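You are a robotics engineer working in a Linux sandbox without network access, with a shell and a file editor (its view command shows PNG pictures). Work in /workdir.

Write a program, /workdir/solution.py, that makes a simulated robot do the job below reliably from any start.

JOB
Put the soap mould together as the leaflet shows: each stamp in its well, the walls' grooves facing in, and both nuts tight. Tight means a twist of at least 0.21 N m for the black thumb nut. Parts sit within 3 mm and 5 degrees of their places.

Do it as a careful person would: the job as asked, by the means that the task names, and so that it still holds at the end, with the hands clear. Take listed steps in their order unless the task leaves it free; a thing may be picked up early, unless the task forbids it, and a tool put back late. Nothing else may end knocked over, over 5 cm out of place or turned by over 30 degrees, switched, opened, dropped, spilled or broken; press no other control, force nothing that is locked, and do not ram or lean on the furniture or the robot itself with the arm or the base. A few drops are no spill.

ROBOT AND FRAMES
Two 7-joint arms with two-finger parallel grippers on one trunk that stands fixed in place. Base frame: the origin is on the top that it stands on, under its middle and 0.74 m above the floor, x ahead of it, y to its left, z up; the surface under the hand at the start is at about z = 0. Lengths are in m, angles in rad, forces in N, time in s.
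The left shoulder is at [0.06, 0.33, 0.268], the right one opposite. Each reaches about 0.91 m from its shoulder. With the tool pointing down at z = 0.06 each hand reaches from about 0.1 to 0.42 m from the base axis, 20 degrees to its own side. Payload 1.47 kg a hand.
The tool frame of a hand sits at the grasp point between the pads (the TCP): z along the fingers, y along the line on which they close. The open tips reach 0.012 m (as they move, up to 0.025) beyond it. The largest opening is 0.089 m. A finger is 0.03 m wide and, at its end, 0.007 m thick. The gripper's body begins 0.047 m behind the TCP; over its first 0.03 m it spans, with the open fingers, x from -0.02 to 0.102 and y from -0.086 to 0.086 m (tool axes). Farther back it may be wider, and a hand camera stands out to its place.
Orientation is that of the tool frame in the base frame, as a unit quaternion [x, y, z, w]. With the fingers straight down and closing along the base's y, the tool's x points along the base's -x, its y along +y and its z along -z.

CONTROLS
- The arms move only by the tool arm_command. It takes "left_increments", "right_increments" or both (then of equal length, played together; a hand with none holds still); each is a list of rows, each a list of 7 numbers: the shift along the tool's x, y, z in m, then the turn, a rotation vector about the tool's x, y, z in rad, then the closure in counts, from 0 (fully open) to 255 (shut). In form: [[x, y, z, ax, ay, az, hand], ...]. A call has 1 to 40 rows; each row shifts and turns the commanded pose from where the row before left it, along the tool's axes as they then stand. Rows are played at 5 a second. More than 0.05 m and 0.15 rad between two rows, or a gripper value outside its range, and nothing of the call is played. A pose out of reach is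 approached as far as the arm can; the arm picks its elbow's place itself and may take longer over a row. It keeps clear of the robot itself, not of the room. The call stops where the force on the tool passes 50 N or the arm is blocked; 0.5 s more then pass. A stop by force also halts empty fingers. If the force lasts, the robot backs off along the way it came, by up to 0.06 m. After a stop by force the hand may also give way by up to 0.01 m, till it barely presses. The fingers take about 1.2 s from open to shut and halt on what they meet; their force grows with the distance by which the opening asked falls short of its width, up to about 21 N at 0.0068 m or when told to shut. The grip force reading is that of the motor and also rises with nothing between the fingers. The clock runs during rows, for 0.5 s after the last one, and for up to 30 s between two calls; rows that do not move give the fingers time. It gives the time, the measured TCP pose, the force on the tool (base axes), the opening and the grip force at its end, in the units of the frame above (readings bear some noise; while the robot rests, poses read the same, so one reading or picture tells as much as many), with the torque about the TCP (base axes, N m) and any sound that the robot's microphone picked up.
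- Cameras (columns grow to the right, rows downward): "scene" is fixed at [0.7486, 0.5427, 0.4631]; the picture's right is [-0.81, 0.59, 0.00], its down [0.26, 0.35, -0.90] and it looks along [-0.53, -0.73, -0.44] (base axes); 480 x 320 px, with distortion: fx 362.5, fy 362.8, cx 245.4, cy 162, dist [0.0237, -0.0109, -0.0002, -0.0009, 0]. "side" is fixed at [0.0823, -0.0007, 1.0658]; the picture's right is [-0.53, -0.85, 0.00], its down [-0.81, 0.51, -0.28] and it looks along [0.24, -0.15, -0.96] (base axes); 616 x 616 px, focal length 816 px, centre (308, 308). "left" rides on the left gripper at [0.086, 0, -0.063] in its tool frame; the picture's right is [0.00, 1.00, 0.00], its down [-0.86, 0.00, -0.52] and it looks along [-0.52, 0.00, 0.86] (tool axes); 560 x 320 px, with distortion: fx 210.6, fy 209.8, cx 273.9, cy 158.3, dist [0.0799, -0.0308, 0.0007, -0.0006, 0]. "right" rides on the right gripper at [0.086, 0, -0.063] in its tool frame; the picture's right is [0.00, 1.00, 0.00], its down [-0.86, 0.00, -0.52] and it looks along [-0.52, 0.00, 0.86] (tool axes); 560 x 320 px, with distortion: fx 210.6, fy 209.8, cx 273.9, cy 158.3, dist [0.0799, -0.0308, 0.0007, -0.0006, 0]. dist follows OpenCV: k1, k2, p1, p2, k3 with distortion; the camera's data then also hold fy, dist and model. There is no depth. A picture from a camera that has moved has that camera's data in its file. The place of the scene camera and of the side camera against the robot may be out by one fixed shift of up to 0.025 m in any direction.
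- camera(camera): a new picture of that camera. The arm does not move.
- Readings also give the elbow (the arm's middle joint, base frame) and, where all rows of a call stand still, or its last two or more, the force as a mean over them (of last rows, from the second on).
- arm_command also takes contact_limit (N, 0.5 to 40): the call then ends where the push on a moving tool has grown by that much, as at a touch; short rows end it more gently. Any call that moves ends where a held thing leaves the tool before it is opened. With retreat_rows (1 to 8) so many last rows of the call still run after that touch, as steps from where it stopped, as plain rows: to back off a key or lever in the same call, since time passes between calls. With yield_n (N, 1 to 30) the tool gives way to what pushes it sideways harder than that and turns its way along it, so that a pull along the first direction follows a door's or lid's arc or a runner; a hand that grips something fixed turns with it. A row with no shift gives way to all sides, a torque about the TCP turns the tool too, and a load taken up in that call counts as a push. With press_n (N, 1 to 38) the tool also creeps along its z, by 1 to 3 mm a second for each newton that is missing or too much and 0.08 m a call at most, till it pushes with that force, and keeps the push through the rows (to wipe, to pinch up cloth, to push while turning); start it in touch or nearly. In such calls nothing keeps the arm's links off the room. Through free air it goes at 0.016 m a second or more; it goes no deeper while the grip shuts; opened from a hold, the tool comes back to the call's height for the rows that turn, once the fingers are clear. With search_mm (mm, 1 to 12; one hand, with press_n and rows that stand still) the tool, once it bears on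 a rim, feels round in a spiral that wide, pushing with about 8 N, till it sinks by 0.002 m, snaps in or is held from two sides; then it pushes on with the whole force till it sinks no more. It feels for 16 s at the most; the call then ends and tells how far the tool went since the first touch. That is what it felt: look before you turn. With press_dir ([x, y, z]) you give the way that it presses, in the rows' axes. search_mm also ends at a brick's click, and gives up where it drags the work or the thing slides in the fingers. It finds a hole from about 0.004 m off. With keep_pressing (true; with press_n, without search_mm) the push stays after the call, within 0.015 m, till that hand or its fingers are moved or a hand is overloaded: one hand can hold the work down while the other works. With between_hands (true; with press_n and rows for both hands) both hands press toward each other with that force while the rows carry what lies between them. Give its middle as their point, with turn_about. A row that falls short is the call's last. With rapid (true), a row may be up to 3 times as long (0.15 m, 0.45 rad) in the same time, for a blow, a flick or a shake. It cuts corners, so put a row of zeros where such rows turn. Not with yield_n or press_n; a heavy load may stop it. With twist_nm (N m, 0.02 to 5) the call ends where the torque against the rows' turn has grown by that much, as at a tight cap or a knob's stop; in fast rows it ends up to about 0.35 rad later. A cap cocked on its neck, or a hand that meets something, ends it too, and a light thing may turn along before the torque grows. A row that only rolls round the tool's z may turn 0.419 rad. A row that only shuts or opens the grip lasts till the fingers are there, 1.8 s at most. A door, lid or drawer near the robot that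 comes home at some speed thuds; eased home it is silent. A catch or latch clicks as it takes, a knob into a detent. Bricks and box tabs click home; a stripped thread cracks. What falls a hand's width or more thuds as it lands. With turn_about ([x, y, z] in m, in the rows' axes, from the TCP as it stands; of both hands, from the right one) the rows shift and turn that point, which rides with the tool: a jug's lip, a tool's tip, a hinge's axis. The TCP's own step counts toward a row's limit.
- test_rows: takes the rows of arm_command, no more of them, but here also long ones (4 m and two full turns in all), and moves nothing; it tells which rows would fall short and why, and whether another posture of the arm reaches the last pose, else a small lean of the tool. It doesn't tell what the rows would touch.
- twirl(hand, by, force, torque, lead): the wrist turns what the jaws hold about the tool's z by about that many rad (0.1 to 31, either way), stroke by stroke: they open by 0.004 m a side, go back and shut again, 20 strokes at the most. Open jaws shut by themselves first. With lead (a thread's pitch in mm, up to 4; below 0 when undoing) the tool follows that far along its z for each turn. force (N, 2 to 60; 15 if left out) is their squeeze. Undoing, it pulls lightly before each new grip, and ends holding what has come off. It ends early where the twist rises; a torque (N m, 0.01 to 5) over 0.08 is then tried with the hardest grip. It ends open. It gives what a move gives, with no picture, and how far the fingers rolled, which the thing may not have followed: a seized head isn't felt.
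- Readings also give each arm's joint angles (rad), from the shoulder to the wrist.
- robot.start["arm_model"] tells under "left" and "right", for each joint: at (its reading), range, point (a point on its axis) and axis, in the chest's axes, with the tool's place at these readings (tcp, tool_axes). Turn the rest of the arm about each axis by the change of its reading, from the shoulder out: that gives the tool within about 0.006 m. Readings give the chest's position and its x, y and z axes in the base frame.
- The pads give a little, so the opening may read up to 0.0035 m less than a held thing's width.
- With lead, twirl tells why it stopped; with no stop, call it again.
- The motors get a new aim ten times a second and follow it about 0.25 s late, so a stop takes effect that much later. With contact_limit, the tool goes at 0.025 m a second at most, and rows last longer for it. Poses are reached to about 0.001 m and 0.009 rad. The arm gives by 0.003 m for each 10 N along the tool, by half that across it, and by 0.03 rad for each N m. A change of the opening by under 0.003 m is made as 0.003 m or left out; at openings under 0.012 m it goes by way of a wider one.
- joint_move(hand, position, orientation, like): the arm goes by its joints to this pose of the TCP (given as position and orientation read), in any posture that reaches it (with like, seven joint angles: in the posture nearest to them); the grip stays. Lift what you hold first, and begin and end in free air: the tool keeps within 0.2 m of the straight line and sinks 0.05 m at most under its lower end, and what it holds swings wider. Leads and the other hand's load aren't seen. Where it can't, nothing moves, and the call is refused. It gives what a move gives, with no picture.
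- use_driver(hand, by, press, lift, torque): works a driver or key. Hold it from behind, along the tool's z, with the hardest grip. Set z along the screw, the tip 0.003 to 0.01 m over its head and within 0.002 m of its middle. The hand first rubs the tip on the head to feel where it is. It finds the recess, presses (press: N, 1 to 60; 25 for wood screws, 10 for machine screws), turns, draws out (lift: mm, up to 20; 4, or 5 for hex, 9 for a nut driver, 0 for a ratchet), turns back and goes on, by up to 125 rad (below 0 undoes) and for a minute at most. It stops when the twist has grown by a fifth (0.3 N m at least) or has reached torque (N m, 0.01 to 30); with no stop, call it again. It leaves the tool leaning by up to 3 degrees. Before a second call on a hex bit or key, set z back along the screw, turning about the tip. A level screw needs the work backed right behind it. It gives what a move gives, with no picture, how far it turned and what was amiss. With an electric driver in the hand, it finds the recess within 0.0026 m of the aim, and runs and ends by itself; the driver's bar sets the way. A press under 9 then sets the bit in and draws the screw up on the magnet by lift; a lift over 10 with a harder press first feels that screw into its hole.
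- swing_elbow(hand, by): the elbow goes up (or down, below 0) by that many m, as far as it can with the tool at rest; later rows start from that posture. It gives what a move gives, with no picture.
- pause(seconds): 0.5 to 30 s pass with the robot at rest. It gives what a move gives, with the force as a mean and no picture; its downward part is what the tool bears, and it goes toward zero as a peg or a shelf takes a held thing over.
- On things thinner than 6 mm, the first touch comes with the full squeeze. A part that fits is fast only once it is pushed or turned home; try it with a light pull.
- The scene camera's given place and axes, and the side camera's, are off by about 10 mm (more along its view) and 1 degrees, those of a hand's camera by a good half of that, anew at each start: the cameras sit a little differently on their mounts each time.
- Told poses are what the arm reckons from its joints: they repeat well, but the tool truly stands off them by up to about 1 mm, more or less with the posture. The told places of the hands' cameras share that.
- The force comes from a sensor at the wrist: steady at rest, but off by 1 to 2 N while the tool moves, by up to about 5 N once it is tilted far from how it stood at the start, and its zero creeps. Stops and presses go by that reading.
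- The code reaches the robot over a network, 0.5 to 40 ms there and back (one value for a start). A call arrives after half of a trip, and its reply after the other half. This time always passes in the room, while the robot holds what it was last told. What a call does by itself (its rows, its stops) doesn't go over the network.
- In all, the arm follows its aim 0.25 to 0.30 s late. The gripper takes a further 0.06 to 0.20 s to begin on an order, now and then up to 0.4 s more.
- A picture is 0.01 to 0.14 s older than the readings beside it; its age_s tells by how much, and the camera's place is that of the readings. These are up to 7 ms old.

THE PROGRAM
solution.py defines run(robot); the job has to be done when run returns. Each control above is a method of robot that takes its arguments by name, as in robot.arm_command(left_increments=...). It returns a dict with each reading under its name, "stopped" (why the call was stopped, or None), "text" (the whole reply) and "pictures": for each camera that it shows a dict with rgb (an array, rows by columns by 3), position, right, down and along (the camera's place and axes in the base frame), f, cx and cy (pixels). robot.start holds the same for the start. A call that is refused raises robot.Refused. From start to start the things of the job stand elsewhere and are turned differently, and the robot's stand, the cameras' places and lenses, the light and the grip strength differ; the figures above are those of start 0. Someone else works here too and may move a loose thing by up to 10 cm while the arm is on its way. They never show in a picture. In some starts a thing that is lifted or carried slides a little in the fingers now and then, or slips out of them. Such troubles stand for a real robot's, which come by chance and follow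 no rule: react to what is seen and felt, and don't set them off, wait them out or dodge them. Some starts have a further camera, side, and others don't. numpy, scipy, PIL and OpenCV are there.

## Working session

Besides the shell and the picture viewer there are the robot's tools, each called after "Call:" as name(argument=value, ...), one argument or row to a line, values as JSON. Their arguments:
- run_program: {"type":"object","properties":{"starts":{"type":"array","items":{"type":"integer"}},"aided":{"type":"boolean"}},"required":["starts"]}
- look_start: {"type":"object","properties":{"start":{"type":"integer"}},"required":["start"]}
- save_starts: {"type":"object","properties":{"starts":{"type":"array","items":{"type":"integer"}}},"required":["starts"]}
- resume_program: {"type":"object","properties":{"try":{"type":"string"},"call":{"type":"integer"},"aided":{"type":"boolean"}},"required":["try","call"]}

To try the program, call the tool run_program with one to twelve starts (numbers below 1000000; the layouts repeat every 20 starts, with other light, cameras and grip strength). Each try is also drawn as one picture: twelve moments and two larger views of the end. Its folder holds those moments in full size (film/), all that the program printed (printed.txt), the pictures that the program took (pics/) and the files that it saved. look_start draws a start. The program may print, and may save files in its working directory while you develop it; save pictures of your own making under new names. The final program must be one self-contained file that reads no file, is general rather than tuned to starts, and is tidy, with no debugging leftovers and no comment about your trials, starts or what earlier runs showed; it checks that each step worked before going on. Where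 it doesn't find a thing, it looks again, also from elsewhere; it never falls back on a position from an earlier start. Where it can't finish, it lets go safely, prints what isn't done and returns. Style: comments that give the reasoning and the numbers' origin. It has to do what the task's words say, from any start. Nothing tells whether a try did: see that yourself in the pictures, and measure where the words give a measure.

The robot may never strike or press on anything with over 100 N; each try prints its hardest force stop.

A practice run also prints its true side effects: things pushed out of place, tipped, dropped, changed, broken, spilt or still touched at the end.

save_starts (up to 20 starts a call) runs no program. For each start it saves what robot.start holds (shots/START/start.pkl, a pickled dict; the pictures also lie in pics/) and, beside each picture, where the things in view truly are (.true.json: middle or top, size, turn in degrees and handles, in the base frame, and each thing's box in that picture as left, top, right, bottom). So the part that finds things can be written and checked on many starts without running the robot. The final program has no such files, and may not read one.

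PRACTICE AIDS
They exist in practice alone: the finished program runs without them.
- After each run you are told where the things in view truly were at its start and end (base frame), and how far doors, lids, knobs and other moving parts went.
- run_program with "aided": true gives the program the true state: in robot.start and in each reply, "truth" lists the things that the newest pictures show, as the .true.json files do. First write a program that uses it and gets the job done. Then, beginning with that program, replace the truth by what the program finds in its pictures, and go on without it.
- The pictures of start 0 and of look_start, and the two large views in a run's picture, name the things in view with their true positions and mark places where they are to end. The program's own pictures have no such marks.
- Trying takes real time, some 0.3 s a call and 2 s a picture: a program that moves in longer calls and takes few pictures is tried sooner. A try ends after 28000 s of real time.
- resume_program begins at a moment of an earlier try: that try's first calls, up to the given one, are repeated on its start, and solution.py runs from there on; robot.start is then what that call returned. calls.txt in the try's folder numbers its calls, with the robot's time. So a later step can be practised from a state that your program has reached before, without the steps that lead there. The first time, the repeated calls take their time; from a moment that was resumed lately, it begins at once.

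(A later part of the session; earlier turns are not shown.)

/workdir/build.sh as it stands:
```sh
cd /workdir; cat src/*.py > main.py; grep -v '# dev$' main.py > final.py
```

```bash
cd /workdir && cat src/60_job.py
```

```text
# --------------------------------------------------------------------------------------
# The job
# --------------------------------------------------------------------------------------

ATTEMPTS = 8            # for each part, counting those that only turn it or put it within reach
TWIST, PITCH = 0.3, 1.25    # N m, well over the 0.21 asked for; mm, as an M8 thread has


class Job:
    def __init__(self, robot):
        self.robot = robot
        self.hands = [Hand(robot, "left"), Hand(robot, "right")]
        self.bases = {}         # the base's pose as each hand has it; the arms disagree by up to 2 mm
        self.loose = []         # things that are yet to be fitted
        self.seated = []        # things in the mould, in the base's frame
        self.barred = []        # tool poses that turned out to be blocked
        self.parked = set()
        # Until the leaflet is found, the hands keep off the far side of the table.
        self.leaflet = [Box.between([540, 800], [-500, 500], [0, 280])]
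        self.columns = [Box(shift(*hand.shoulder[:2], 0.16), [0.058, 0.058, 0.16]).moved(np.eye(4)) for hand in self.hands]
        for column in self.columns[:]:
            self.columns.append(Box(column.pose @ turn(EZ, np.pi / 4), column.half))

    # ---- What stands where

    def tall_things(self, reach=0.0):
        """What is in the way even at a safe height. Beside the table there may be furniture, so the
        hands go no farther out than they have to for a part that lies at y = 'reach'."""
        bounds = [Box(shift(0.3, side * (max(0.555, side * reach + 0.095) + 0.5), 0.3), [0.6, 0.5, 0.6]) for side in (-1, 1)]
        return self.leaflet + self.columns + bounds

    def mould(self, hand, slab=True):
        parts = [box for thing in self.seated for box in thing.boxes()]
        return moved((BASE.boxes if slab else BASE.screens) + parts, self.bases[hand])

    def clutter(self, but=None):
        return [box for thing in self.loose if thing is not but for box in thing.boxes()]

    def nearer_hand(self, point):
        return min(self.hands, key=lambda hand: hand.radius(point))

    # ---- Getting about and looking

    def park(self, hand):
        if hand not in self.parked:
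            hand.travel(pointing_down([0.27, 0.44 * hand.side, 0.36], 0), self.tall_things(hand.aim[1, 3]))
            self.parked.add(hand)

    def go(self, hand, pose, like=None):
        """Takes a hand to a pose, with the other one out of the way."""
        for other in self.hands:
            if other is not hand:
                self.park(other)
        self.parked.discard(hand)
        hand.travel(pose, self.tall_things(max(pose[1, 3], hand.aim[1, 3], key=abs)), like)

    def view(self, hand, point, yaw, lean, distance, aside=0.0):
        """A picture of a point, from as near to the wished way as the hand can go; a list of one or none."""
        if hand.closure:
            hand.rise()
            hand.open_to(WIDE)
        for change, farther in ((0, 0), (-10, 0), (10, 0), (-20, 0.03), (20, 0.03), (0, 0.06), (30, 0.06)):
            pose = hand.over(looking(point, yaw, lean + change * DEG, distance + farther) @ shift(y=aside))
            if clearance(moved(hand.boxes(), pose), self.tall_things(point[1])) > 0.015 and hand.posture(pose) is not None:
                try:
                    self.go(hand, pose)
                except Mishap as mishap:
                    dev("no view", mishap)  # dev
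                    continue
                hand.move(pose, settle=1)
                return [hand.look()]
        return []

    def inspect(self, hand, point, distance=0.22):
        """Two pictures of a place, 0.09 apart, which together tell its depth."""
        bearing = hand.bearing(point)
        return [view for side in (-1, 1)
                for view in self.view(hand, hand.outside(point, 0.24), bearing + side * 28 * DEG, 10 * DEG, distance)]

    def survey(self, hand, vary=0):
        """Pictures of a hand's half of the table; 'vary' gives other viewpoints."""
        stations = ((0.42, 0.42, 0, 31), (0.24, 0.42, 0, 10), (0.30, 0.34, 90, 15), (0.44, 0.22, 0, 31),
                    (0.24, 0.20, 0, 10), (0.30, 0.18, -90, 15), (0.36, 0.0, 0, 25))
        return [view for x, y, yaw, lean in stations
                for view in self.view(hand, np.array([x - 0.03 * vary, hand.side * (y - 0.04 * vary), 0]),
                                      hand.side * (yaw - 35 * vary) * DEG, lean * DEG, 0.31 - 0.03 * vary)]

    def get_bearings(self):
        """Finds the base, calibrates both cameras on it, and finds the leaflet and the parts."""
        for hand in sorted(self.hands, key=lambda hand: -abs(hand.pose[1, 3])):
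            self.park(hand)
        for vary in range(3):
            views = [view for hand in self.hands for view in self.survey(hand, vary)]
            base = find_base(views)
            if base and base.support > SURE:
                close = {hand: self.calibrate(hand, base.pose) for hand in self.hands[::-1]}
                if len(self.bases) == 2:
                    break
        else:
            raise Mishap("the base was not found")
        views += [view for some in close.values() for view in some]
        leaflet = find_leaflet(views)
        if leaflet is not None:
            self.leaflet = moved(LEAFLET.boxes, leaflet)
        dev("leaflet", leaflet)  # dev
        self.take_stock(Search(views), KINDS)

    def calibrate(self, hand, base):
        """Views from all round tell the camera's offset from the base's place; two of them are off
        to the side, which shows how the camera is turned."""
        views = [view for yaw, lean, aside in ((-120, 0, 0), (-50, 20, 0.04), (10, 0, 0), (60, 20, -0.04), (100, 0, 0))
                 for view in self.view(hand, np.r_[base[:2, 3], BASE_TOP], hand.side * yaw * DEG, lean * DEG, 0.23, aside)]
        hand.mount = np.eye(4)
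        found = calibrate(hand, views, base) if len(views) > 2 else None
        if found and found.support > SURE:
            # Both ends of the base are alike; its x shall point to the robot's right.
            self.bases[hand] = levelled(found.pose, BASE_TOP) @ turn(EZ, np.pi * (base[1, 0] > 0))
            dev("base", hand.name, self.bases[hand], found.support, "mount", hand.mount)  # dev
        return views

    def take_stock(self, search, kinds):
        """Adds what is missing of these kinds to the loose things."""
        for kind in kinds:
            missing = len(kind.seats) - sum(thing.kind is kind for thing in self.loose + self.seated)
            if missing > 0:
                found = search.find(kind, missing, self.mould(search.views[0].hand) + self.leaflet + self.clutter())
                self.loose += found
                dev("found", kind.name, missing, *[x for thing in found for x in (thing.pose, thing.quality)])  # dev

    def refresh(self, views, point):
        """Checks the things around a point against new pictures, and looks for those that are gone."""
        gone = []
        for thing in [thing for thing in self.loose if np.linalg.norm((thing.place - point)[:2]) < 0.09 + thing.kind.length / 2]:
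            seen = examine(views, thing.kind, thing.pose, [3 * MM] * 3 + [4 * DEG] * 3,
                           self.mould(views[0].hand) + self.clutter(thing), (4, 3, 2, 1.5))
            dev("  refresh", thing.kind.name, seen.pose, seen.quality, seen.count)  # dev
            if seen.quality > PLAUSIBLE:
                thing.pose, thing.quality = seen.pose, seen.quality
            elif seen.count > 15 or np.allclose(thing.place, point):
                gone.append(thing)
        self.loose = [thing for thing in self.loose if thing not in gone]
        if gone:
            area = np.repeat(point[:2], 2) + np.array([-1, 1, -1, 1]) * (0.14 + max(thing.kind.length for thing in gone) / 2)
            self.take_stock(Search(views, area), [kind for kind in KINDS if any(thing.kind is kind for thing in gone)])

    def measure(self, thing, views):
        """Fits a thing closely. Lying level explains its edges as well as a tilt unless it is truly tilted."""
        kind, others = thing.kind, self.mould(views[0].hand) + self.clutter(thing)
        free = examine(views, kind, thing.pose, [3 * MM] * 3 + [5 * DEG] * 3, others, (4, 3, 2, 1.5, 1.5))
        up = np.round(free.pose[2, :3])
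        level = np.eye(4)
        level[:3, :3] = Rotation.align_vectors([up], [free.pose[2, :3]])[0].inv().as_matrix()
        best = free
        if np.isclose(np.linalg.norm(up), 1) and up @ free.pose[2, :3] > np.cos(8 * DEG) and not (kind.round and up[2] == 0):
            pose = free.pose @ level
            floors = FLOORS + kind.below_middle(pose)
            floor = floors[abs(floors - pose[2, 3]).argmin()]
            if abs(floor - pose[2, 3]) < 2.5 * MM:
                pose[2, 3] = floor
            spread = np.r_[np.where(up, 0.1, 3) * MM, np.where(up, 3, 0.01) * DEG]
            flat = examine(views, kind, pose, spread, others, (3, 2, 1.5, 1.5))
            if flat.quality > free.quality - 0.04:
                best = flat
        dev("  measure", kind.name, free.pose, free.quality, "->", best.pose, best.quality)  # dev
        thing.pose, thing.quality = best.pose, best.quality
        if kind.round:
            thing.pose = disc_pose(thing.place, thing.pose[:3, 2])

    def locate(self, kind):
        """A loose thing of a kind, freshly seen, with the pictures of it."""
        for vary in range(4):
            for _ in range(3):
                things = [thing for thing in self.loose if thing.kind is kind]
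                if not things:
                    break
                point = max(things, key=lambda thing: (thing.quality > SURE - 0.1, -thing.place[0])).place.copy()
                views = self.inspect(self.nearer_hand(point), point)
                if views:
                    self.refresh(views, point)
                things = [thing for thing in self.loose if thing.kind is kind and np.linalg.norm(thing.place - point) < 0.02]
                if views and things:
                    self.measure(things[0], views)
                    if things[0].quality > PLAUSIBLE:
                        return things[0], views
                self.loose = [thing for thing in self.loose if thing not in things]
            if vary < 3:
                self.take_stock(Search([view for hand in self.hands for view in self.survey(hand, vary)]), KINDS)
        raise LookupError(f"no {kind.name} was found")

    # ---- Sites

    def source(self, thing, hand):
        floor = thing.place[2] - thing.kind.below_middle(thing.pose) + 0.7 * MM
        obstacles = self.tall_things(thing.place[1]) + self.mould(hand) + self.clutter(thing)
        return Site(thing.kind, [thing.pose], obstacles, floor, np.array([9, 6, 3.5]) * MM, self.barred)

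    def free_seats(self, kind):
        return [seat for seat in kind.seats
                if not any(thing.kind is kind and np.allclose(thing.pose, seat) for thing in self.seated)]

    def target(self, kind, hand, seats):
        # A stamp may drop the last millimetre into its well.
        return Site(kind, [self.bases[hand] @ seat for seat in seats], self.tall_things() + self.mould(hand, slab=False),
                    BASE_TOP - 0.3 * MM, [4 * MM], self.barred, steepest=(1 if kind is NUT else 38) * DEG)

    def spare_sites(self, thing, hand):
        """Plain, free places on the table to put a thing down for a better grip, the roomiest first."""
        kind = thing.kind
        views = [view for view in self.survey(hand)[3:]]
        plan = Plan(views, shift(z=4 * MM), (0.1, 0.52, -0.4, 0.4), 2 * MM)
        busy = np.float32(abs(plan.edges) > 0.3) + (plan.seen.sum(0) < 2)
        room = cv2.distanceTransform(np.uint8(cv2.blur(busy, (5, 5)) < 0.25), cv2.DIST_L2, 3) * plan.pitch
        room[[0, -1]] = room[:, [0, -1]] = 0
        obstacles = self.tall_things() + self.mould(hand) + self.clutter(thing)
        for _, spot in plan.peaks(np.minimum(room, 0.06 + 0.01 * room), 0 * room, 0.022, 40, 0.02):
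            place = spot[:3, 3] * [1, 1, 0]
            if not 0.27 < hand.radius(place) < 0.55 or np.linalg.norm(place - thing.place) < 0.04:
                continue
            # A disc that is let go at up to 45 degrees falls flat; at 60 it would stay on its edge.
            tilts = (0, 25, 45) if kind.round else (0,)
            poses = [(turn(EZ, yaw * DEG) @ turn(EX, tilt * DEG), tilt / 8) for tilt in tilts for yaw in range(0, 360, 45)]
            poses = [(shift(*place + (FELT + kind.below_middle(pose)) * EZ) @ pose, cost) for pose, cost in poses]
            poses = [(pose, cost) for pose, cost in poses if clearance(moved(kind.shape.boxes, pose), obstacles) > 0.02]
            if poses:
                yield Site(kind, [pose for pose, _ in poses], obstacles, FELT + MM, [8 * MM], self.barred,
                           [cost for _, cost in poses])

    # ---- Handling

    def pick(self, thing, hold, views):
        """Takes a thing with a planned hold, looking again twice on the way down."""
        hand, kind, grip = hold.hand, thing.kind, hold.grip
        own = inv(thing.pose) @ hold.tool
        views = [view for view in views if view.hand is hand]
        hand.rise()
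        hand.open_to(hold.opening)
        self.go(hand, hand.over(hold.tool), hold.joints)
        if not hand.reaches(hold.tool):
            self.barred.append((hand.name, hold.tool))
            raise Mishap(f"the {kind.name} is out of reach this way")
        # The way in lies between the pads, as steep as may be.
        way = unit(EZ - hold.tool[2, 1] * hold.tool[:3, 1])
        clear = thing.place[2] + kind.below_middle(thing.pose) - lowest(moved(finger_boxes(grip.width), hold.tool))
        tool = hold.tool
        for height in (0.055, 0.012):
            if not hand.move(shift(*(clear + height) * way) @ tool, settle=2):
                raise Mishap(f"the way to the {kind.name} is blocked")
            views.append(hand.look())
            before = thing.pose
            last = examine(views[-1:], kind, before, [1.5 * MM] * 3 + [1 * DEG] * 3, self.clutter(thing), (8, 5, 3, 2))
            dev("  last look", last.pose, last.quality, last.count)  # dev
            if last.quality < DOUBTFUL:
                raise Mishap(f"the {kind.name} is no longer where it was")
            self.measure(thing, views)
            # A disc's pose says nothing about its turn, and a part may prove to be the other way round.
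            tool = shift(*thing.place - before[:3, 3]) @ tool if kind.round else thing.pose @ own
            if np.linalg.norm(six_of(inv(hold.tool) @ tool) * [1, 1, 1, 0.05, 0.05, 0.05]) > 5 * MM:
                raise Mishap(f"the {kind.name} lies otherwise than it seemed")
        hand.move(shift(*(clear + 4 * MM) * way) @ tool, pace=0.01)
        if not hand.move(tool, pace=0.004, settle=2, contact_limit=4):
            short = (hand.aim - tool)[:3, 3] @ way
            dev("  stopped short", short, hand.force)  # dev
            if short > 0.4 * clear:
                self.barred.append((hand.name, hold.tool))
                hand.move(shift(*0.03 * way) @ hand.aim)
                raise Mishap(f"the fingers met something beside the {kind.name}")
            hand.move(shift(*(short + MM) * way) @ tool, settle=1)
        self.close_on(hand, kind, grip, tool)
        self.loose.remove(thing)
        hand.move(raised(hand.aim, 0.03), pace=0.01)
        hand.rise()

    def close_on(self, hand, kind, grip, tool):
        """Shuts the fingers on a part for which 'tool' is the grip's pose, and notes how it is held."""
        opening = hand.opening
        hand.open_to(0)
        dev("  shut", hand.opening, hand.force, hand.torque)  # dev
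        if not max(grip.width - 3.5 * MM, grip.width / 2) < hand.opening < grip.width + 2 * MM:
            hand.open_to(opening)
            hand.move(hand.aim @ shift(z=-0.03), pace=0.01)
            raise Mishap(f"the fingers did not get the {kind.name}")
        # The pads centre and square the part; along them it is where the tool truly stood.
        off = six_of(inv(tool) @ hand.pose) * [1, 0, 1, 0, 1, 0]
        hand.load, hand.width, hand.held = kind, grip.width, inv(grip.tool @ step(off))
        hand.seen_held = self.in_hand(hand, hand.look(), hand.held)

    def in_hand(self, hand, view, held, reaches=(6, 4, 3, 2, 1.5)):
        """The load's pose in the tool's frame as a picture has it. It can only slide and turn between the pads."""
        closing = abs(held[1, :3]) > 0.7
        spread = np.r_[np.where(closing, 0.3, 4) * MM, np.where(closing, 5, 0.2) * DEG]
        found = fit([view], hand.load.shape, view.tool @ held, spread, reaches)
        dev("  in hand", inv(hand.held) @ inv(view.tool) @ found.pose, found.support, found.count)  # dev
        return inv(view.tool) @ found.pose

    def seat(self, hold, seats):
        """Puts the load into its seat, which it gives, and stays holding it."""
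        hand, kind = hold.hand, hold.hand.load
        planned = hold.tool @ inv(hold.grip.tool)
        seat = min(seats, key=lambda seat: np.linalg.norm((self.bases[hand] @ seat - planned)[:3, 3]))
        local = inv(self.bases[hand]) @ planned
        self.go(hand, hand.over(planned @ inv(hand.held)), hold.joints)
        hand.move(raised(planned @ inv(hand.held), kind.entry + 0.022), settle=2)
        view = hand.look()
        self.in_hand(hand, view, hand.seen_held)
        screens = moved(kind.shape.boxes, view.tool @ hand.held) + self.mould(hand)[len(BASE.boxes):]
        base = fit([view], BASE, self.bases[hand], [2 * MM, 2 * MM, 0.1 * MM, 0.02 * DEG, 0.02 * DEG, 0.5 * DEG],
                   (4, 3, 2, 1.5), screens)
        dev("  base", inv(self.bases[hand]) @ base.pose, base.support, base.count)  # dev
        self.insert(hand, levelled(base.pose, BASE_TOP) @ local @ inv(hand.held))
        return seat

    def insert(self, hand, tool):
        """Feels the load down to a tool pose. The guides leave 0.6 mm a side, less than the arm's steps,
        so where it catches it is rubbed round in small circles; pressing would turn it in the fingers."""
        kind = hand.load
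        hand.move(raised(tool, kind.entry + 3 * MM), pace=0.01, settle=2)
        if kind is NUT:
            if hand.move(raised(tool, kind.entry - 3 * MM), pace=MM, contact_limit=2):
                raise Mishap("the nut did not meet the stud")
            dev("  on stud", inv(hand.pose) @ tool, hand.force)  # dev
            return
        radii = [0.8, 1.3, 1.8, 2.3]
        while True:
            height = (hand.aim - tool)[2, 3]
            if height > kind.entry - 3.9 * MM:
                free = hand.move(raised(tool, kind.entry - 4 * MM), pace=MM, settle=2, contact_limit=1.5)
            elif height > 3.1 * MM:
                free = hand.move(raised(tool, 3 * MM), pace=2.5 * MM, settle=2, contact_limit=5)
            else:
                free = hand.move(raised(tool, -4 * MM), pace=MM, contact_limit=5)
            height = (hand.pose - tool)[2, 3]
            dev("  feed", free, hand.pose[:3, 3] - tool[:3, 3], hand.force, hand.torque)  # dev
            if height < (-2.5 if free else 1.5) * MM:
                return
            if not free:
                if not radii:
                    raise Mishap(f"the {kind.name} did not go into its seat")
                middle, radius = shift(*(tool - hand.aim)[:2, 3]) @ hand.aim, radii.pop(0) * MM
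                circles = [shift(radius * np.cos(k * np.pi / 4), radius * np.sin(k * np.pi / 4),
                                 -1.8 * MM * min(1, 0.55 + k / 20)) @ middle for k in range(1, 17)]
                hand.play(circles + [raised(middle, -1.8 * MM)] * 3)
                dev("  wiggle", hand.pose[:3, 3] - tool[:3, 3], hand.force, hand.torque)  # dev

    def let_go(self, hand, opening):
        way = unit(EZ - hand.aim[2, 1] * hand.aim[:3, 1])
        hand.open_to(opening)
        hand.move(shift(*0.03 * way) @ hand.aim, pace=0.01)

    def put_down(self, hold):
        """Sets the load down by touch, on the table or on felt."""
        hand, kind = hold.hand, hold.hand.load
        tool = hold.tool @ inv(hold.grip.tool) @ inv(hand.held)
        self.go(hand, hand.over(tool), hold.joints)
        hand.move(raised(tool, 0.012), settle=2)
        hand.move(raised(tool, -FELT - 8 * MM), pace=1.5 * MM, contact_limit=2.5)
        self.loose.append(Thing(kind, hand.pose @ hand.held))
        self.let_go(hand, hold.opening)

    def hand_over(self, take, leave, tool, pose):
        """Passes the load to the other hand, whose 'tool' pose on the part is given."""
        giver, taker, kind = take.hand, leave.hand, take.hand.load
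        self.go(giver, pose @ inv(giver.held))
        obstacles = self.tall_things() + moved(giver.boxes(), giver.pose)
        taker.open_to(leave.grip.width + 0.02)
        self.parked.discard(taker)
        part = giver.pose @ giver.held
        taker.travel(part @ tool @ shift(z=-0.07), obstacles)
        views = []
        for back in (0.07, 0.035):
            taker.move(part @ tool @ shift(z=-back), settle=2)
            views.append(taker.look())
            seen = fit(views, kind.shape, part, [3 * MM] * 3 + [2 * DEG] * 3, (10, 7, 5, 3, 2, 1.5),
                       moved(gripper_boxes(giver.opening), giver.pose))
            dev("  offered", inv(giver.pose @ giver.held) @ seen.pose, seen.support, seen.count)  # dev
            if seen.support > DOUBTFUL:
                part = seen.pose
        if not taker.move(part @ tool, pace=0.004, settle=2, contact_limit=4):
            dev("  taker stopped", taker.reply["text"])  # dev
            taker.move(taker.aim @ shift(z=-0.07))
            raise Mishap(f"the hands could not pass the {kind.name}")
        self.close_on(taker, kind, leave.grip, part @ tool)
        giver.open_to(take.opening)
        giver.move(giver.aim @ shift(z=-0.07), pace=0.015)
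        giver.travel(pointing_down([0.27, 0.44 * giver.side, 0.36], 0), self.tall_things() + moved(taker.boxes(), taker.pose))
        self.parked.add(giver)

    def tighten(self, hand):
        """Runs the nut down its stud in short strokes, which keep the camera and the elbow to one side."""
        start, rolled = hand.aim, 0.0
        while rolled < 60:
            reply = hand.note(self.robot.twirl(hand=hand.name, by=1.6, lead=PITCH, torque=TWIST))
            hand.load, hand.aim = None, hand.pose.copy()
            hand.closure = int(np.interp(hand.opening, OPENINGS, COUNTS))
            rolled += reply["fingers rolled"]
            dev("  twirl", rolled, reply["strokes"], hand.pose[:3, 3] - start[:3, 3], hand.force, hand.joints, reply["stopped"], reply.get("sound"))  # dev
            if reply["stopped"]:
                break
            hand.move(raised(start, -rolled * PITCH * MM / (2 * np.pi)))

    def check(self, hand, kind, seat, views):
        """Whether pictures show a part in its seat."""
        pose = self.bases[hand] @ seat
        seen = examine(views, kind, pose, [3 * MM] * 3 + [3 * DEG] * 3, self.mould(hand)[:len(BASE.screens)]
                       + self.mould(hand)[len(BASE.boxes):], (4, 3, 2, 1.5))
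        dev("  check", kind.name, inv(pose) @ seen.pose, seen.quality, seen.count)  # dev
        return seen

    def fit_part(self, kind):
        """One attempt at bringing a part of a kind into the mould."""
        thing, views = self.locate(kind)
        near, seats = views[0].hand, self.free_seats(kind)
        hands = sorted(self.hands, key=lambda hand: hand is not near)
        grips, source, target = grips_of(kind), self.source(thing, near), self.target(kind, near, seats)
        way = direct_way(hands[:1], grips, source, target) or direct_way(hands[1:], grips, source, target)
        if way:
            take, leave = way
            dev("direct", kind.name, take.hand.name, take.grip.tool, take.opening, take.cost, take.joints, leave.cost)  # dev
            self.pick(thing, take, views)
        else:
            if kind is NUT or thing.pose[2, 2] > 0.7 or (kind.round and thing.tilt > 45 * DEG):
                for site in self.spare_sites(thing, near):
                    way = direct_way(hands[:1], grips, source, site)
                    if way:
                        dev("spare", kind.name, way[0].grip.tool, way[0].tool, way[1].tool)  # dev
                        self.pick(thing, way[0], views)
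                        self.put_down(way[1])
                        return
            way = handover_way(hands, grips, source, target)
            if not way:
                raise Mishap(f"there is no way to take the {kind.name} where it lies")
            take, leave, tool, pose = way
            dev("handover", kind.name, take.hand.name, take.grip.tool, tool, pose)  # dev
            self.pick(thing, take, views)
            self.hand_over(take, leave, tool, pose)
        hand = leave.hand
        seat = self.seat(leave, seats)
        if kind is NUT:
            self.tighten(hand)
        self.let_go(hand, leave.opening)
        hand.move(raised(hand.aim, 0.04), settle=2)
        self.check(hand, kind, seat, [hand.look()])
        self.seated.append(Thing(kind, seat))

    def run(self):
        self.get_bearings()
        for kind in KINDS:
            for attempt in range(ATTEMPTS * len(kind.seats)):
                if self.free_seats(kind):
                    try:
                        self.fit_part(kind)
                    except Mishap as mishap:
                        print(f"Trying again: {mishap}.")
                        dev("MISHAP", mishap)  # dev
                        if any(hand.load for hand in self.hands):  # dev
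                            return  # dev
        for hand in self.hands:
            self.park(hand)


def run(robot):
    robot = recorder(robot)  # dev
    Job(robot).run()
```

```bash
cd /workdir && sh build.sh && cp main.py solution.py && echo ok
```

```text
ok
```

Call:
run_program(
  starts=[0],
)

```text
start 0: the program did not end by itself; ended at 14777 s after 19198 calls; force stops 0; side effects: sm side0 is still touched; picture: runs/016_start0/film.png
truly, at the start (base frame, m): soap mould base middle [0.367, -0.155, 0.047], turned -88.0 degrees; long wall middle [0.239, 0.149, 0.028], turned 90.0 degrees; short wall middle [0.395, 0.213, 0.028], turned 90.0 degrees; cross divider middle [0.447, 0.215, 0.028], turned -90.0 degrees; long wall middle [0.291, 0.149, 0.028], turned 90.0 degrees; short wall middle [0.395, 0.085, 0.028], turned 90.0 degrees; cross divider middle [0.447, 0.081, 0.028], turned -90.0 degrees; long divider middle [0.343, 0.149, 0.028], turned -90.0 degrees; lavender stamp middle [0.222, -0.318, 0.007], turned -157.0 degrees; lavender stamp middle [0.233, -0.383, 0.015], turned -149.0 degrees; pine stamp middle [0.398, -0.376, 0.015], turned 177.0 degrees; pine stamp middle [0.399, -0.434, 0.015], turned -176.0 degrees; honey stamp middle [0.451, -0.366, 0.015], turned -90.0 degrees; honey stamp middle [0.451, -0.436, 0.015], turned -90.0 degrees; clamp bar middle [0.37, -0.499, 0.022], turned -4.0 degrees; black thumb nut middle [0.335, -0.578, 0.009], turned 124.0 degrees
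truly, at the end (base frame, m): soap mould base middle [0.367, -0.156, 0.047], turned -88.0 degrees; long wall middle [0.424, -0.153, 0.053], turned 92.0 degrees; short wall middle [0.395, 0.213, 0.028], turned 90.0 degrees; cross divider middle [0.447, 0.215, 0.028], turned -90.0 degrees; long wall middle [0.291, 0.149, 0.028], turned 90.0 degrees; short wall middle [0.395, 0.085, 0.028], turned 90.0 degrees; cross divider middle [0.447, 0.081, 0.028], turned -90.0 degrees; long divider middle [0.343, 0.149, 0.028], turned -90.0 degrees; lavender stamp middle [0.392, -0.093, 0.035], turned -95.0 degrees; lavender stamp middle [0.339, -0.095, 0.035], turned -178.0 degrees; pine stamp middle [0.34, -0.156, 0.035], turned 164.0 degrees; pine stamp middle [0.395, -0.154, 0.035], turned -124.0 degrees; honey stamp middle [0.397, -0.216, 0.035], turned -118.0 degrees; honey stamp middle [0.343, -0.218, 0.035], turned -38.0 degrees; clamp bar middle [0.37, -0.499, 0.022], turned -4.0 degrees; black thumb nut middle [0.335, -0.578, 0.009], turned 124.0 degrees
Trying again: the fingers met something beside the lavender stamp.
```

```bash
cd /workdir && du -sh runs/016_start0 && head -n 190 runs/016_start0/dev.txt | cut -c1-190
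```

```text
110M	runs/016_start0
62 base right <367.3 -155.3 33.0|r0.0 p-0.0 y-87.9> 0.72 mount <-5.4 -3.9 3.0|r-0.4 p-0.3 y0.2>
79 base left <367.3 -155.2 33.0|r0.0 p-0.0 y-88.1> 0.81 mount <-5.9 0.5 -10.4|r0.4 p-0.3 y0.4>
79 leaflet <584.2 -154.9 134.5|r0.3 p-60.4 y-0.3>
79 found lavender stamp 2 <233.2 -382.8 14.8|r-0.2 p-0.1 y0.0> 0.69 <222.6 -318.0 6.7|r-1.0 p-1.1 y0.0> 0.67
79 found pine stamp 2 <399.2 -434.0 14.7|r-0.3 p-0.2 y0.0> 0.71 <398.1 -375.9 14.6|r0.7 p-0.3 y-0.0> 0.71
79 found honey stamp 2 <451.4 -436.3 14.9|r-0.9 p-1.5 y0.0> 0.74 <451.0 -366.2 15.2|r-0.1 p0.0 y-0.0> 0.70
79 found long wall 2 <290.7 149.0 28.3|r0.6 p-0.2 y89.9> 0.74 <238.3 149.3 27.4|r0.5 p-0.8 y89.7> 0.74
79 found short wall 2 <394.9 212.3 28.8|r-0.1 p0.0 y89.9> 0.70 <395.0 84.7 28.0|r-0.4 p0.1 y89.8> 0.69
79 found long divider 1 <343.0 148.6 28.3|r0.0 p-0.4 y89.8> 0.79
79 found cross divider 2 <447.4 215.5 29.2|r-1.7 p0.1 y89.7> 0.70 <447.6 81.4 27.2|r-0.6 p-0.4 y90.0> 0.63
79 found clamp bar 1 <370.1 -499.4 21.7|r5.2 p-0.2 y176.1> 0.64
79 found thumb nut 2 <335.0 -575.9 15.4|r33.6 p-1.5 y178.9> 0.75 <329.8 -344.8 16.2|r2.0 p0.8 y0.0> 0.58
86   refresh lavender stamp <232.8 -383.0 14.4|r-1.5 p-0.1 y0.0> 0.73 139.49
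86   refresh lavender stamp <222.1 -318.3 5.7|r-1.5 p-0.4 y-0.0> 0.71 129.88
86   refresh clamp bar <369.2 -501.2 19.7|r1.6 p-0.6 y175.4> 0.67 273.21
86   measure lavender stamp <221.9 -318.3 5.5|r-1.6 p-0.2 y-0.0> 0.71 -> <221.9 -318.3 5.5|r-1.6 p-0.2 y-0.0> 0.71
86 direct lavender stamp right <-2.9 0.0 24.6|r180.0 p12.0 y-0.0> 0.0540 5.46 [-0.72 -0.82 1.05 3.12 1.00 1.03 -0.01] 1.36
92   last look <221.8 -317.5 4.8|r1.4 p-0.1 y-173.3> 0.71 96.62
92   measure lavender stamp <222.4 -318.1 6.0|r1.9 p0.4 y-173.3> 0.69 -> <222.4 -318.1 6.0|r1.9 p0.4 y-173.3> 0.69
94   last look <221.4 -317.1 5.6|r0.9 p-0.2 y-161.2> 0.66 101.84
94   measure lavender stamp <222.9 -318.1 6.8|r1.6 p0.7 y-161.1> 0.62 -> <222.9 -318.1 6.8|r1.6 p0.7 y-161.1> 0.62
96   stopped short 0.0088 [-0.20 0.00 0.20]
97 MISHAP the fingers met something beside the lavender stamp
105   refresh lavender stamp <232.9 -382.9 14.7|r-1.0 p0.2 y-0.0> 0.73 139.48
105   refresh lavender stamp <222.5 -318.4 6.3|r1.6 p-1.0 y-138.4> 0.67 131.06
105   refresh clamp bar <369.5 -501.7 19.5|r1.5 p-0.9 y175.1> 0.66 272.15
105   measure lavender stamp <222.4 -318.4 6.1|r1.5 p-1.1 y-138.4> 0.67 -> <223.2 -318.2 7.2|r0.0 p0.0 y-138.4> 0.64
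105 direct lavender stamp right <-2.9 0.0 24.6|r180.0 p12.0 y-0.0> 0.0540 4.91 [-0.46 -0.60 0.70 3.12 0.63 0.83 -0.14] 1.36
111   last look <221.9 -318.0 5.5|r-0.9 p-0.5 y0.0> 0.59 96.83
111   measure lavender stamp <222.4 -318.4 6.1|r-2.7 p-0.7 y0.0> 0.64 -> <222.4 -318.4 6.1|r-2.7 p-0.7 y0.0> 0.64
113   last look <223.2 -318.5 7.1|r1.9 p0.3 y-165.6> 0.52 102.40
113   measure lavender stamp <222.7 -318.3 6.6|r1.8 p0.4 y-165.6> 0.59 -> <222.7 -318.3 6.6|r1.8 p0.4 y-165.6> 0.59
115   stopped short 0.0017 [0.00 0.30 1.20]
117   shut 0.0351 [0.50 -0.80 3.20] [-0.07 0.06 0.02]
118   in hand <-3.6 -0.1 -1.8|r0.0 p1.4 y0.0> 0.69 82.45
123   in hand <-3.7 -0.1 -1.2|r-0.0 p3.0 y-0.0> 0.47 82.61
123   base <0.1 -0.3 -0.2|r0.0 p-0.0 y0.0> 0.62 354.67
125   feed True [-0.0 0.1 0.6]m [0.20 0.10 0.10] [-20.0 30.0 0.0]m
126   feed False [0.1 0.5 -0.7]m [0.40 -0.40 0.40] [0.08 0.05 -0.01]
130   check lavender stamp <0.2 -0.1 -1.4|r-0.1 p0.3 y-0.0> 0.81 50.68
138   refresh lavender stamp <232.9 -382.5 14.8|r0.5 p1.1 y-0.0> 0.72 137.57
138   refresh clamp bar <370.1 -499.1 21.6|r2.1 p-0.2 y176.1> 0.73 350.90
138   refresh thumb nut <330.4 -344.6 16.6|r2.3 p-1.7 y-0.1> 0.63 151.19
138   measure lavender stamp <232.8 -382.4 14.7|r0.7 p1.3 y-0.0> 0.72 -> <233.4 -382.6 15.2|r0.0 p0.0 y-0.0> 0.71
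138 direct lavender stamp right <-2.9 0.0 24.6|r180.0 p12.0 y-0.0> 0.0540 2.02 [-0.29 -0.47 0.00 3.08 -0.01 0.74 -0.02] 1.50
144   last look <232.5 -382.3 14.6|r0.3 p0.4 y0.0> 0.59 97.47
144   measure lavender stamp <232.6 -382.3 14.6|r0.7 p0.9 y0.0> 0.66 -> <233.3 -382.5 15.2|r0.0 p0.0 y-0.0> 0.65
146   last look <231.9 -382.8 13.5|r-0.4 p0.2 y0.0> 0.61 102.01
146   measure lavender stamp <232.1 -382.6 13.5|r-0.9 p0.5 y-0.0> 0.62 -> <232.1 -382.6 13.5|r-0.9 p0.5 y-0.0> 0.62
149   shut 0.0351 [0.10 -0.10 0.60] [-0.01 0.06 -0.01]
150   in hand <-4.5 0.1 -1.6|r-0.0 p2.0 y-0.0> 0.64 77.63
155   in hand <-2.3 -0.0 0.4|r-0.0 p1.0 y-0.0> 0.64 75.67
155   base <0.0 -0.0 -0.0|r-0.0 p-0.0 y0.0> 0.67 205.10
157   feed True [-0.0 0.0 0.8]m [0.00 0.00 0.00] [0.00 0.07 0.02]
158   feed False [-0.0 0.2 0.4]m [0.20 0.20 0.40] [-0.04 0.08 0.02]
162   check lavender stamp <-0.6 -0.7 -1.8|r-1.9 p1.1 y-0.0> 0.76 95.89
170   refresh pine stamp <398.6 -434.2 13.1|r0.8 p1.9 y0.0> 0.69 153.62
170   refresh pine stamp <397.8 -375.8 14.5|r0.7 p0.9 y0.0> 0.73 149.50
170   refresh honey stamp <450.9 -436.2 15.1|r-2.2 p1.5 y-0.1> 0.84 152.90
170   refresh honey stamp <451.0 -365.9 14.6|r0.3 p0.7 y-0.0> 0.80 142.47
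170   refresh clamp bar <369.8 -499.5 21.0|r1.6 p-0.2 y176.0> 0.75 460.88
170   refresh thumb nut <330.1 -344.7 15.8|r0.8 p-1.1 y-0.1> 0.61 127.46
170   measure pine stamp <397.7 -375.8 14.5|r0.8 p1.2 y0.0> 0.73 -> <398.1 -375.9 15.2|r0.0 p0.0 y0.0> 0.72
170 direct pine stamp right <0.0 0.0 23.5|r180.0 p-0.0 y0.0> 0.0540 0.29 [-0.13 -0.01 0.00 2.71 0.00 0.44 -0.92] 1.00
176   last look <397.8 -376.5 13.7|r-0.3 p-0.1 y0.0> 0.76 93.07
176   measure pine stamp <398.0 -375.9 14.7|r0.4 p0.6 y0.0> 0.72 -> <398.2 -375.8 15.2|r0.0 p0.0 y-0.0> 0.70
178   last look <397.4 -376.7 13.5|r0.0 p-0.1 y0.0> 0.58 103.64
178   measure pine stamp <398.0 -375.8 14.4|r1.0 p-0.2 y-0.0> 0.67 -> <398.3 -375.8 15.2|r0.0 p-0.0 y0.0> 0.63
181   shut 0.0355 [0.30 -0.10 0.10] [-0.03 0.07 0.01]
182   in hand <-2.7 -0.0 -2.6|r-0.0 p-0.1 y0.0> 0.56 81.96
187   in hand <-3.1 -0.0 -2.9|r-0.0 p-0.5 y0.0> 0.73 81.93
187   base <0.2 -0.0 0.0|r-0.0 p-0.0 y-0.0> 0.68 228.90
189   feed True [-0.3 -0.0 1.1]m [0.20 0.50 -0.10] [-0.08 0.03 0.01]
190   feed False [0.2 0.4 0.3]m [0.40 0.30 0.40] [-0.06 0.09 0.01]
194   check pine stamp <0.4 -0.3 -1.9|r0.3 p-0.8 y0.0> 0.72 89.58
202   refresh pine stamp <398.5 -433.6 13.8|r0.6 p2.1 y0.0> 0.75 149.19
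202   refresh honey stamp <450.6 -435.7 14.9|r0.2 p4.6 y0.0> 0.82 156.10
202   refresh honey stamp <451.0 -365.6 14.8|r2.0 p1.3 y-0.0> 0.79 161.22
202   refresh clamp bar <370.1 -499.1 20.9|r3.5 p-0.2 y176.1> 0.79 451.83
202   measure pine stamp <398.5 -433.6 13.8|r0.6 p2.0 y0.0> 0.75 -> <399.2 -433.7 15.2|r0.0 p0.0 y-0.0> 0.73
202 direct pine stamp right <0.0 0.0 23.5|r180.0 p-0.0 y0.0> 0.0540 0.25 [-0.30 0.02 0.00 2.67 0.00 0.45 -0.04] 1.00
208   last look <398.4 -433.6 14.2|r0.3 p0.9 y0.0> 0.77 93.51
208   measure pine stamp <398.4 -433.6 14.0|r0.5 p2.1 y0.0> 0.75 -> <398.4 -433.6 14.0|r0.5 p2.1 y0.0> 0.75
210   last look <397.0 -433.2 12.2|r1.1 p0.3 y76.6> 0.55 104.87
210   measure pine stamp <398.4 -433.5 13.9|r1.1 p0.3 y76.6> 0.66 -> <398.4 -433.5 13.9|r1.1 p0.3 y76.6> 0.66
213   shut 0.0355 [0.70 0.20 0.60] [-0.02 0.09 0.01]
214   in hand <-2.8 -0.1 -2.3|r0.0 p1.5 y0.0> 0.70 82.00
219   in hand <-2.2 -0.2 -1.7|r0.0 p0.2 y-0.0> 0.79 80.98
219   base <0.2 -0.2 -0.1|r0.0 p-0.0 y-0.0> 0.67 312.90
221   feed True [-0.0 0.1 0.8]m [0.10 0.40 -0.10] [-0.07 0.02 0.01]
222   feed False [0.1 0.2 -1.0]m [-0.10 0.20 0.30] [-40.0 20.0 20.0]m
226   check pine stamp <-0.3 0.2 -2.0|r1.6 p0.0 y0.0> 0.65 90.96
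234   refresh honey stamp <451.0 -435.8 14.9|r0.3 p3.5 y0.0> 0.76 148.24
234   refresh honey stamp <451.1 -365.7 15.0|r1.5 p1.3 y-0.0> 0.78 148.81
234   refresh clamp bar <370.1 -499.2 21.0|r4.3 p0.0 y176.1> 0.75 375.49
234   measure honey stamp <451.0 -435.8 14.9|r0.2 p3.3 y0.0> 0.76 -> <451.0 -435.8 14.9|r0.2 p3.3 y0.0> 0.76
234 direct honey stamp right <0.0 0.0 23.5|r180.0 p-0.0 y0.0> 0.0540 0.28 [-0.26 0.18 0.00 2.43 -0.02 0.58 -0.17] 1.00
240   last look <450.1 -435.7 14.3|r2.9 p0.0 y85.8> 0.88 93.54
240   measure honey stamp <451.0 -435.8 15.2|r1.8 p0.1 y85.8> 0.77 -> <451.2 -435.7 15.3|r0.0 p0.0 y85.7> 0.74
242   last look <449.7 -435.8 14.1|r0.3 p1.2 y0.0> 0.74 103.91
242   measure honey stamp <450.9 -435.8 15.1|r-0.3 p1.4 y-0.0> 0.72 -> <451.1 -435.7 15.3|r-0.0 p0.0 y0.0> 0.69
245   shut 0.0355 [0.20 0.20 0.50] [-30.0 10.0 10.0]m
246   in hand <-3.3 -0.1 -3.2|r-0.0 p-1.1 y0.0> 0.63 81.86
251   in hand <-2.1 -0.1 -1.7|r-0.1 p-2.8 y0.0> 0.71 81.82
251   base <-0.1 0.1 -0.1|r0.0 p0.0 y-0.1> 0.64 209.60
253   feed True [-0.2 -0.0 1.2]m [0.40 0.10 0.20] [-0.02 0.05 0.02]
254   feed False [0.2 0.3 0.1]m [0.30 0.10 0.30] [-20.0 40.0 10.0]m
258   check honey stamp <-0.5 -0.1 -0.5|r-0.9 p-0.8 y0.0> 0.79 91.38
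266   refresh honey stamp <451.0 -365.9 15.4|r-0.3 p2.4 y0.0> 0.76 149.10
266   refresh clamp bar <369.9 -498.8 21.4|r1.8 p0.1 y176.1> 0.67 436.71
266   measure honey stamp <451.0 -365.9 15.3|r-0.9 p2.8 y0.0> 0.76 -> <451.1 -365.8 15.3|r-0.0 p0.0 y0.0> 0.73
266 direct honey stamp right <0.0 0.0 23.5|r180.0 p-0.0 y0.0> 0.0540 0.25 [-0.09 0.12 0.00 2.53 0.00 0.49 0.17] 1.04
272   last look <450.6 -365.8 14.9|r0.1 p1.1 y-0.0> 0.84 93.10
272   measure honey stamp <450.9 -365.9 15.3|r-0.4 p2.0 y-0.0> 0.78 -> <451.0 -365.9 15.3|r0.0 p0.0 y0.0> 0.74
274   last look <449.8 -365.7 14.2|r0.2 p0.5 y-0.0> 0.70 105.09
274   measure honey stamp <450.6 -365.8 14.8|r-0.1 p1.8 y-0.0> 0.73 -> <450.9 -365.8 15.3|r0.0 p0.0 y0.0> 0.70
277   shut 0.0355 [0.10 0.20 0.30] [-0.07 0.02 0.01]
278   in hand <-2.2 -0.1 -1.7|r0.0 p1.9 y0.0> 0.68 82.00
283   in hand <-2.9 -0.0 -2.2|r0.0 p2.3 y0.0> 0.60 82.00
283   base <-0.2 -0.1 -0.1|r0.0 p0.0 y-0.0> 0.68 303.35
285   feed True [0.1 -0.1 1.2]m [-0.10 0.40 -0.20] [-0.08 -0.01 0.01]
286   feed False [0.8 0.1 -0.1]m [0.30 0.30 0.50] [-40.0 20.0 10.0]m
290   check honey stamp <-1.0 -0.2 -1.4|r-1.5 p1.0 y-0.0> 0.88 60.24
298   refresh long wall <291.1 148.8 27.8|r0.0 p0.2 y89.7> 0.89 295.47
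298   refresh long wall <238.9 149.2 27.7|r0.5 p0.1 y89.8> 0.90 268.58
298   refresh long divider <343.4 148.7 27.7|r-0.5 p0.1 y89.7> 0.89 305.67
298   measure long wall <239.0 149.2 27.7|r0.5 p0.1 y89.8> 0.90 -> <239.1 149.1 28.0|r0.0 p0.0 y89.8> 0.88
298 direct long wall left <-0.0 -0.0 27.0|r180.0 p-0.0 y180.0> 0.0280 0.42 [0.79 -0.38 0.00 3.00 -0.00 0.53 -0.78] 1.00
303   last look <239.2 148.9 28.0|r0.0 p-0.1 y89.7> 0.93 102.68
303   measure long wall <239.0 149.1 27.8|r0.6 p-0.0 y89.7> 0.90 -> <239.2 149.0 28.0|r0.0 p0.0 y89.8> 0.89
305   last look <238.9 149.0 28.6|r0.0 p0.2 y89.7> 0.93 110.89
305   measure long wall <238.9 149.1 27.8|r0.4 p-0.1 y89.7> 0.87 -> <239.1 149.1 28.0|r0.0 p-0.0 y89.7> 0.87
308   shut 0.0101 [0.50 0.00 -0.10] [0.0 40.0 10.0]m
309   in hand <-0.5 0.3 0.7|r-0.0 p0.2 y-0.2> 0.75 69.71
314   in hand <-0.8 0.2 1.0|r-0.0 p0.3 y-0.2> 0.63 69.70
314   base <0.3 -0.1 0.0|r-0.0 p0.0 y-0.0> 0.78 234.00
316   feed False [0.0 -0.2 35.4]m [0.00 0.00 0.20] [0.0 20.0 40.0]m
317   wiggle [-0.1 0.3 33.5]m [0.00 0.50 -0.50] [0.06 -0.01 0.07]
318   feed True [0.2 0.2 3.5]m [-0.90 1.20 2.90] [0.15 0.03 0.06]
319   feed False [0.2 0.2 3.4]m [0.20 -0.20 0.30] [0.02 -0.03 0.05]
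320   wiggle [0.2 0.2 3.4]m [-0.40 0.80 4.10] [0.14 0.09 0.09]
321   feed False [0.1 0.3 3.3]m [0.30 -0.30 1.20] [0.21 0.03 0.14]
322   wiggle [0.2 0.1 3.2]m [-0.70 1.10 4.10] [0.11 0.04 0.08]
323   feed False [0.1 0.3 3.2]m [-0.80 1.00 3.40] [0.24 0.03 0.08]
324   wiggle [0.2 -0.0 3.0]m [-0.30 1.20 4.30] [0.09 0.06 0.09]
325   feed True [0.2 -0.0 3.0]m [-1.00 1.40 5.80] [0.21 0.04 0.08]
326   feed True [0.2 -0.0 3.0]m [-1.00 1.60 6.10] [0.17 0.04 0.07]
327   feed True [0.2 -0.0 3.0]m [-0.80 1.70 5.80] [0.15 0.06 0.09]
328   feed True [0.2 -0.0 3.0]m [-1.10 1.70 5.90] [0.20 0.03 0.09]
329   feed True [0.2 -0.0 3.0]m [-0.90 1.70 5.70] [0.18 0.05 0.08]
330   feed True [0.2 -0.0 3.0]m [-0.80 1.60 5.80] [0.19 0.06 0.09]
331   feed True [0.2 -0.0 3.0]m [-0.80 1.90 5.80] [0.14 0.06 0.07]
332   feed True [0.2 -0.0 3.0]m [-0.70 2.00 5.40] [0.07 0.08 0.08]
333   feed True [0.2 -0.0 3.0]m [-1.00 1.60 5.80] [0.17 0.03 0.08]
334   feed True [0.2 -0.0 3.0]m [-0.70 1.80 6.00] [0.10 0.07 0.08]
335   feed True [0.2 -0.0 3.0]m [-0.80 1.70 5.70] [0.12 0.06 0.08]
336   feed True [0.2 -0.0 3.0]m [-1.00 1.60 5.70] [0.13 0.02 0.08]
337   feed True [0.2 -0.0 3.0]m [-0.90 1.80 5.80] [0.13 0.04 0.07]
338   feed True [0.2 -0.0 3.0]m [-1.00 1.70 5.50] [0.15 0.03 0.08]
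339   feed True [0.2 -0.0 3.0]m [-1.10 1.60 5.70] [0.14 0.00 0.07]
340   feed True [0.2 -0.0 3.0]m [-0.90 2.00 5.80] [0.09 0.03 0.08]
341   feed True [0.2 -0.0 3.0]m [-0.90 1.70 5.60] [0.13 0.03 0.09]
342   feed True [0.2 -0.0 3.0]m [-0.90 1.60 6.00] [0.13 0.03 0.09]
343   feed True [0.2 -0.0 3.0]m [-0.80 1.90 5.60] [0.08 0.04 0.06]
344   feed True [0.2 -0.0 3.0]m [-0.80 1.80 5.60] [0.08 0.04 0.07]
345   feed True [0.2 -0.0 3.0]m [-1.00 1.60 5.80] [0.15 0.03 0.10]
346   feed True [0.2 -0.0 3.0]m [-0.80 1.70 5.60] [0.14 0.05 0.08]
347   feed True [0.2 -0.0 3.0]m [-0.80 1.70 5.70] [0.14 0.05 0.08]
348   feed True [0.2 -0.0 3.0]m [-0.90 1.60 5.80] [0.14 0.02 0.08]
349   feed True [0.2 -0.0 3.0]m [-0.70 1.90 5.80] [0.15 0.06 0.08]
350   feed True [0.2 -0.0 3.0]m [-0.90 1.70 5.70] [0.09 0.03 0.08]
351   feed True [0.2 -0.0 3.0]m [-0.90 1.50 5.50] [0.14 0.02 0.07]
352   feed True [0.2 -0.0 3.0]m [-0.70 1.80 5.90] [0.13 0.06 0.08]
353   feed True [0.2 -0.0 3.0]m [-0.80 1.80 5.90] [0.10 0.04 0.08]
354   feed True [0.2 -0.0 3.0]m [-1.00 1.70 5.70] [0.13 0.01 0.07]
355   feed True [0.2 -0.0 3.0]m [-1.00 1.60 5.70] [0.13 0.01 0.09]
356   feed True [0.2 -0.0 3.0]m [-0.90 1.80 5.80] [0.10 0.04 0.07]
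357   feed True [0.2 -0.0 3.0]m [-0.90 1.60 5.90] [0.14 0.04 0.09]
358   feed True [0.2 -0.0 3.0]m [-1.10 1.70 5.70] [0.13 0.00 0.09]
359   feed True [0.2 -0.0 3.0]m [-0.80 2.00 5.90] [0.07 0.03 0.07]
360   feed True [0.2 -0.0 3.0]m [-0.80 1.50 5.90] [0.14 0.03 0.08]
361   feed True [0.2 -0.0 3.0]m [-0.90 1.90 6.00] [0.09 0.03 0.08]
362   feed True [0.2 -0.0 3.0]m [-0.80 1.80 5.80] [0.09 0.04 0.08]
363   feed True [0.2 -0.0 3.0]m [-0.70 1.60 5.70] [0.13 0.05 0.09]
364   feed True [0.2 -0.0 3.0]m [-0.90 1.60 5.80] [0.14 0.03 0.08]
365   feed True [0.2 -0.0 3.0]m [-0.80 1.90 6.00] [0.07 0.05 0.09]
366   feed True [0.2 -0.0 3.0]m [-0.80 1.80 5.60] [0.11 0.03 0.07]
367   feed True [0.2 -0.0 3.0]m [-0.70 1.70 6.00] [0.13 0.05 0.09]
368   feed True [0.2 -0.0 3.0]m [-0.80 1.60 5.60] [0.11 0.03 0.07]
369   feed True [0.2 -0.0 3.0]m [-0.80 1.70 5.90] [0.13 0.04 0.08]
```

```bash
cd /workdir; ls -la --time-style=full-iso runs/016_start0 | head -20; ls -la --time-style=full-iso runs/016_start0/pics | awk '{print $7,$9}' | sed -n '4,8p;$p'; sed -n '1,5p;60,64p;290,330p' runs/016_start0/calls.txt | cut -c1-150
```

```text
total 86644
drwxr-xr-x  4 agent agent     4096 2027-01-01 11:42:53.874877846 +0000 .
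drwxr-xr-x 25 agent agent     4096 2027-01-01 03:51:10.845244455 +0000 ..
-rw-r--r--  1 agent agent   511868 1970-01-01 00:00:00.000000000 +0000 calls.txt
-rw-r--r--  1 agent agent  1326186 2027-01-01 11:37:52.109826428 +0000 dev.txt
drwxr-xr-x  2 agent agent     4096 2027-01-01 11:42:52.334877773 +0000 film
-rw-r--r--  1 agent agent  1470255 1970-01-01 00:00:00.000000000 +0000 film.png
-rw-r--r--  1 agent agent 85302284 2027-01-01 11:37:52.109826428 +0000 log.pkl
drwxr-xr-x  2 agent agent     4096 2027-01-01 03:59:04.874697143 +0000 pics
-rw-r--r--  1 agent agent       67 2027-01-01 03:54:17.170616661 +0000 printed.txt
-rw-r--r--  1 agent agent    82281 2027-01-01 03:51:10.850674603 +0000 solution.py
00:00:00.000000000 000_left.json
00:00:00.000000000 000_left.png
00:00:00.000000000 000_right.json
00:00:00.000000000 000_right.png
00:00:00.000000000 000_scene.json
00:00:00.000000000 350_left.png
1 2.3 s joint_move
2 4.9 s joint_move
3 7.0 s joint_move
4 8.9 s joint_move
5 10.9 s joint_move
60 74.7 s joint_move
61 75.7 s arm_command
62 75.7 s camera
63 79.7 s joint_move
64 81.8 s joint_move
290 352.5 s camera
291 353.4 s arm_command
292 355.9 s joint_move
293 357.8 s joint_move
294 358.7 s arm_command
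295 358.7 s camera
296 360.5 s joint_move
297 361.5 s arm_command
298 361.5 s camera
299 363.6 s arm_command
300 365.5 s joint_move
301 365.5 s test_rows
302 366.7 s arm_command
303 366.7 s camera
304 368.2 s arm_command
305 368.2 s camera
306 369.1 s arm_command
307 371.2 s arm_command
308 372.4 s arm_command
309 372.4 s camera
310 373.6 s arm_command
311 374.7 s arm_command
312 376.9 s joint_move
313 378.3 s arm_command
314 378.3 s camera
315 379.7 s arm_command
316 381.7 s arm_command
317 386.1 s arm_command
318 389.7 s arm_command
319 390.9 s arm_command
320 395.2 s arm_command
321 396.8 s arm_command
322 401.1 s arm_command
323 402.8 s arm_command
324 407.1 s arm_command
325 408.1 s arm_command
326 408.9 s arm_command
327 409.6 s arm_command
328 410.4 s arm_command
329 411.2 s arm_command
330 411.9 s arm_command
```

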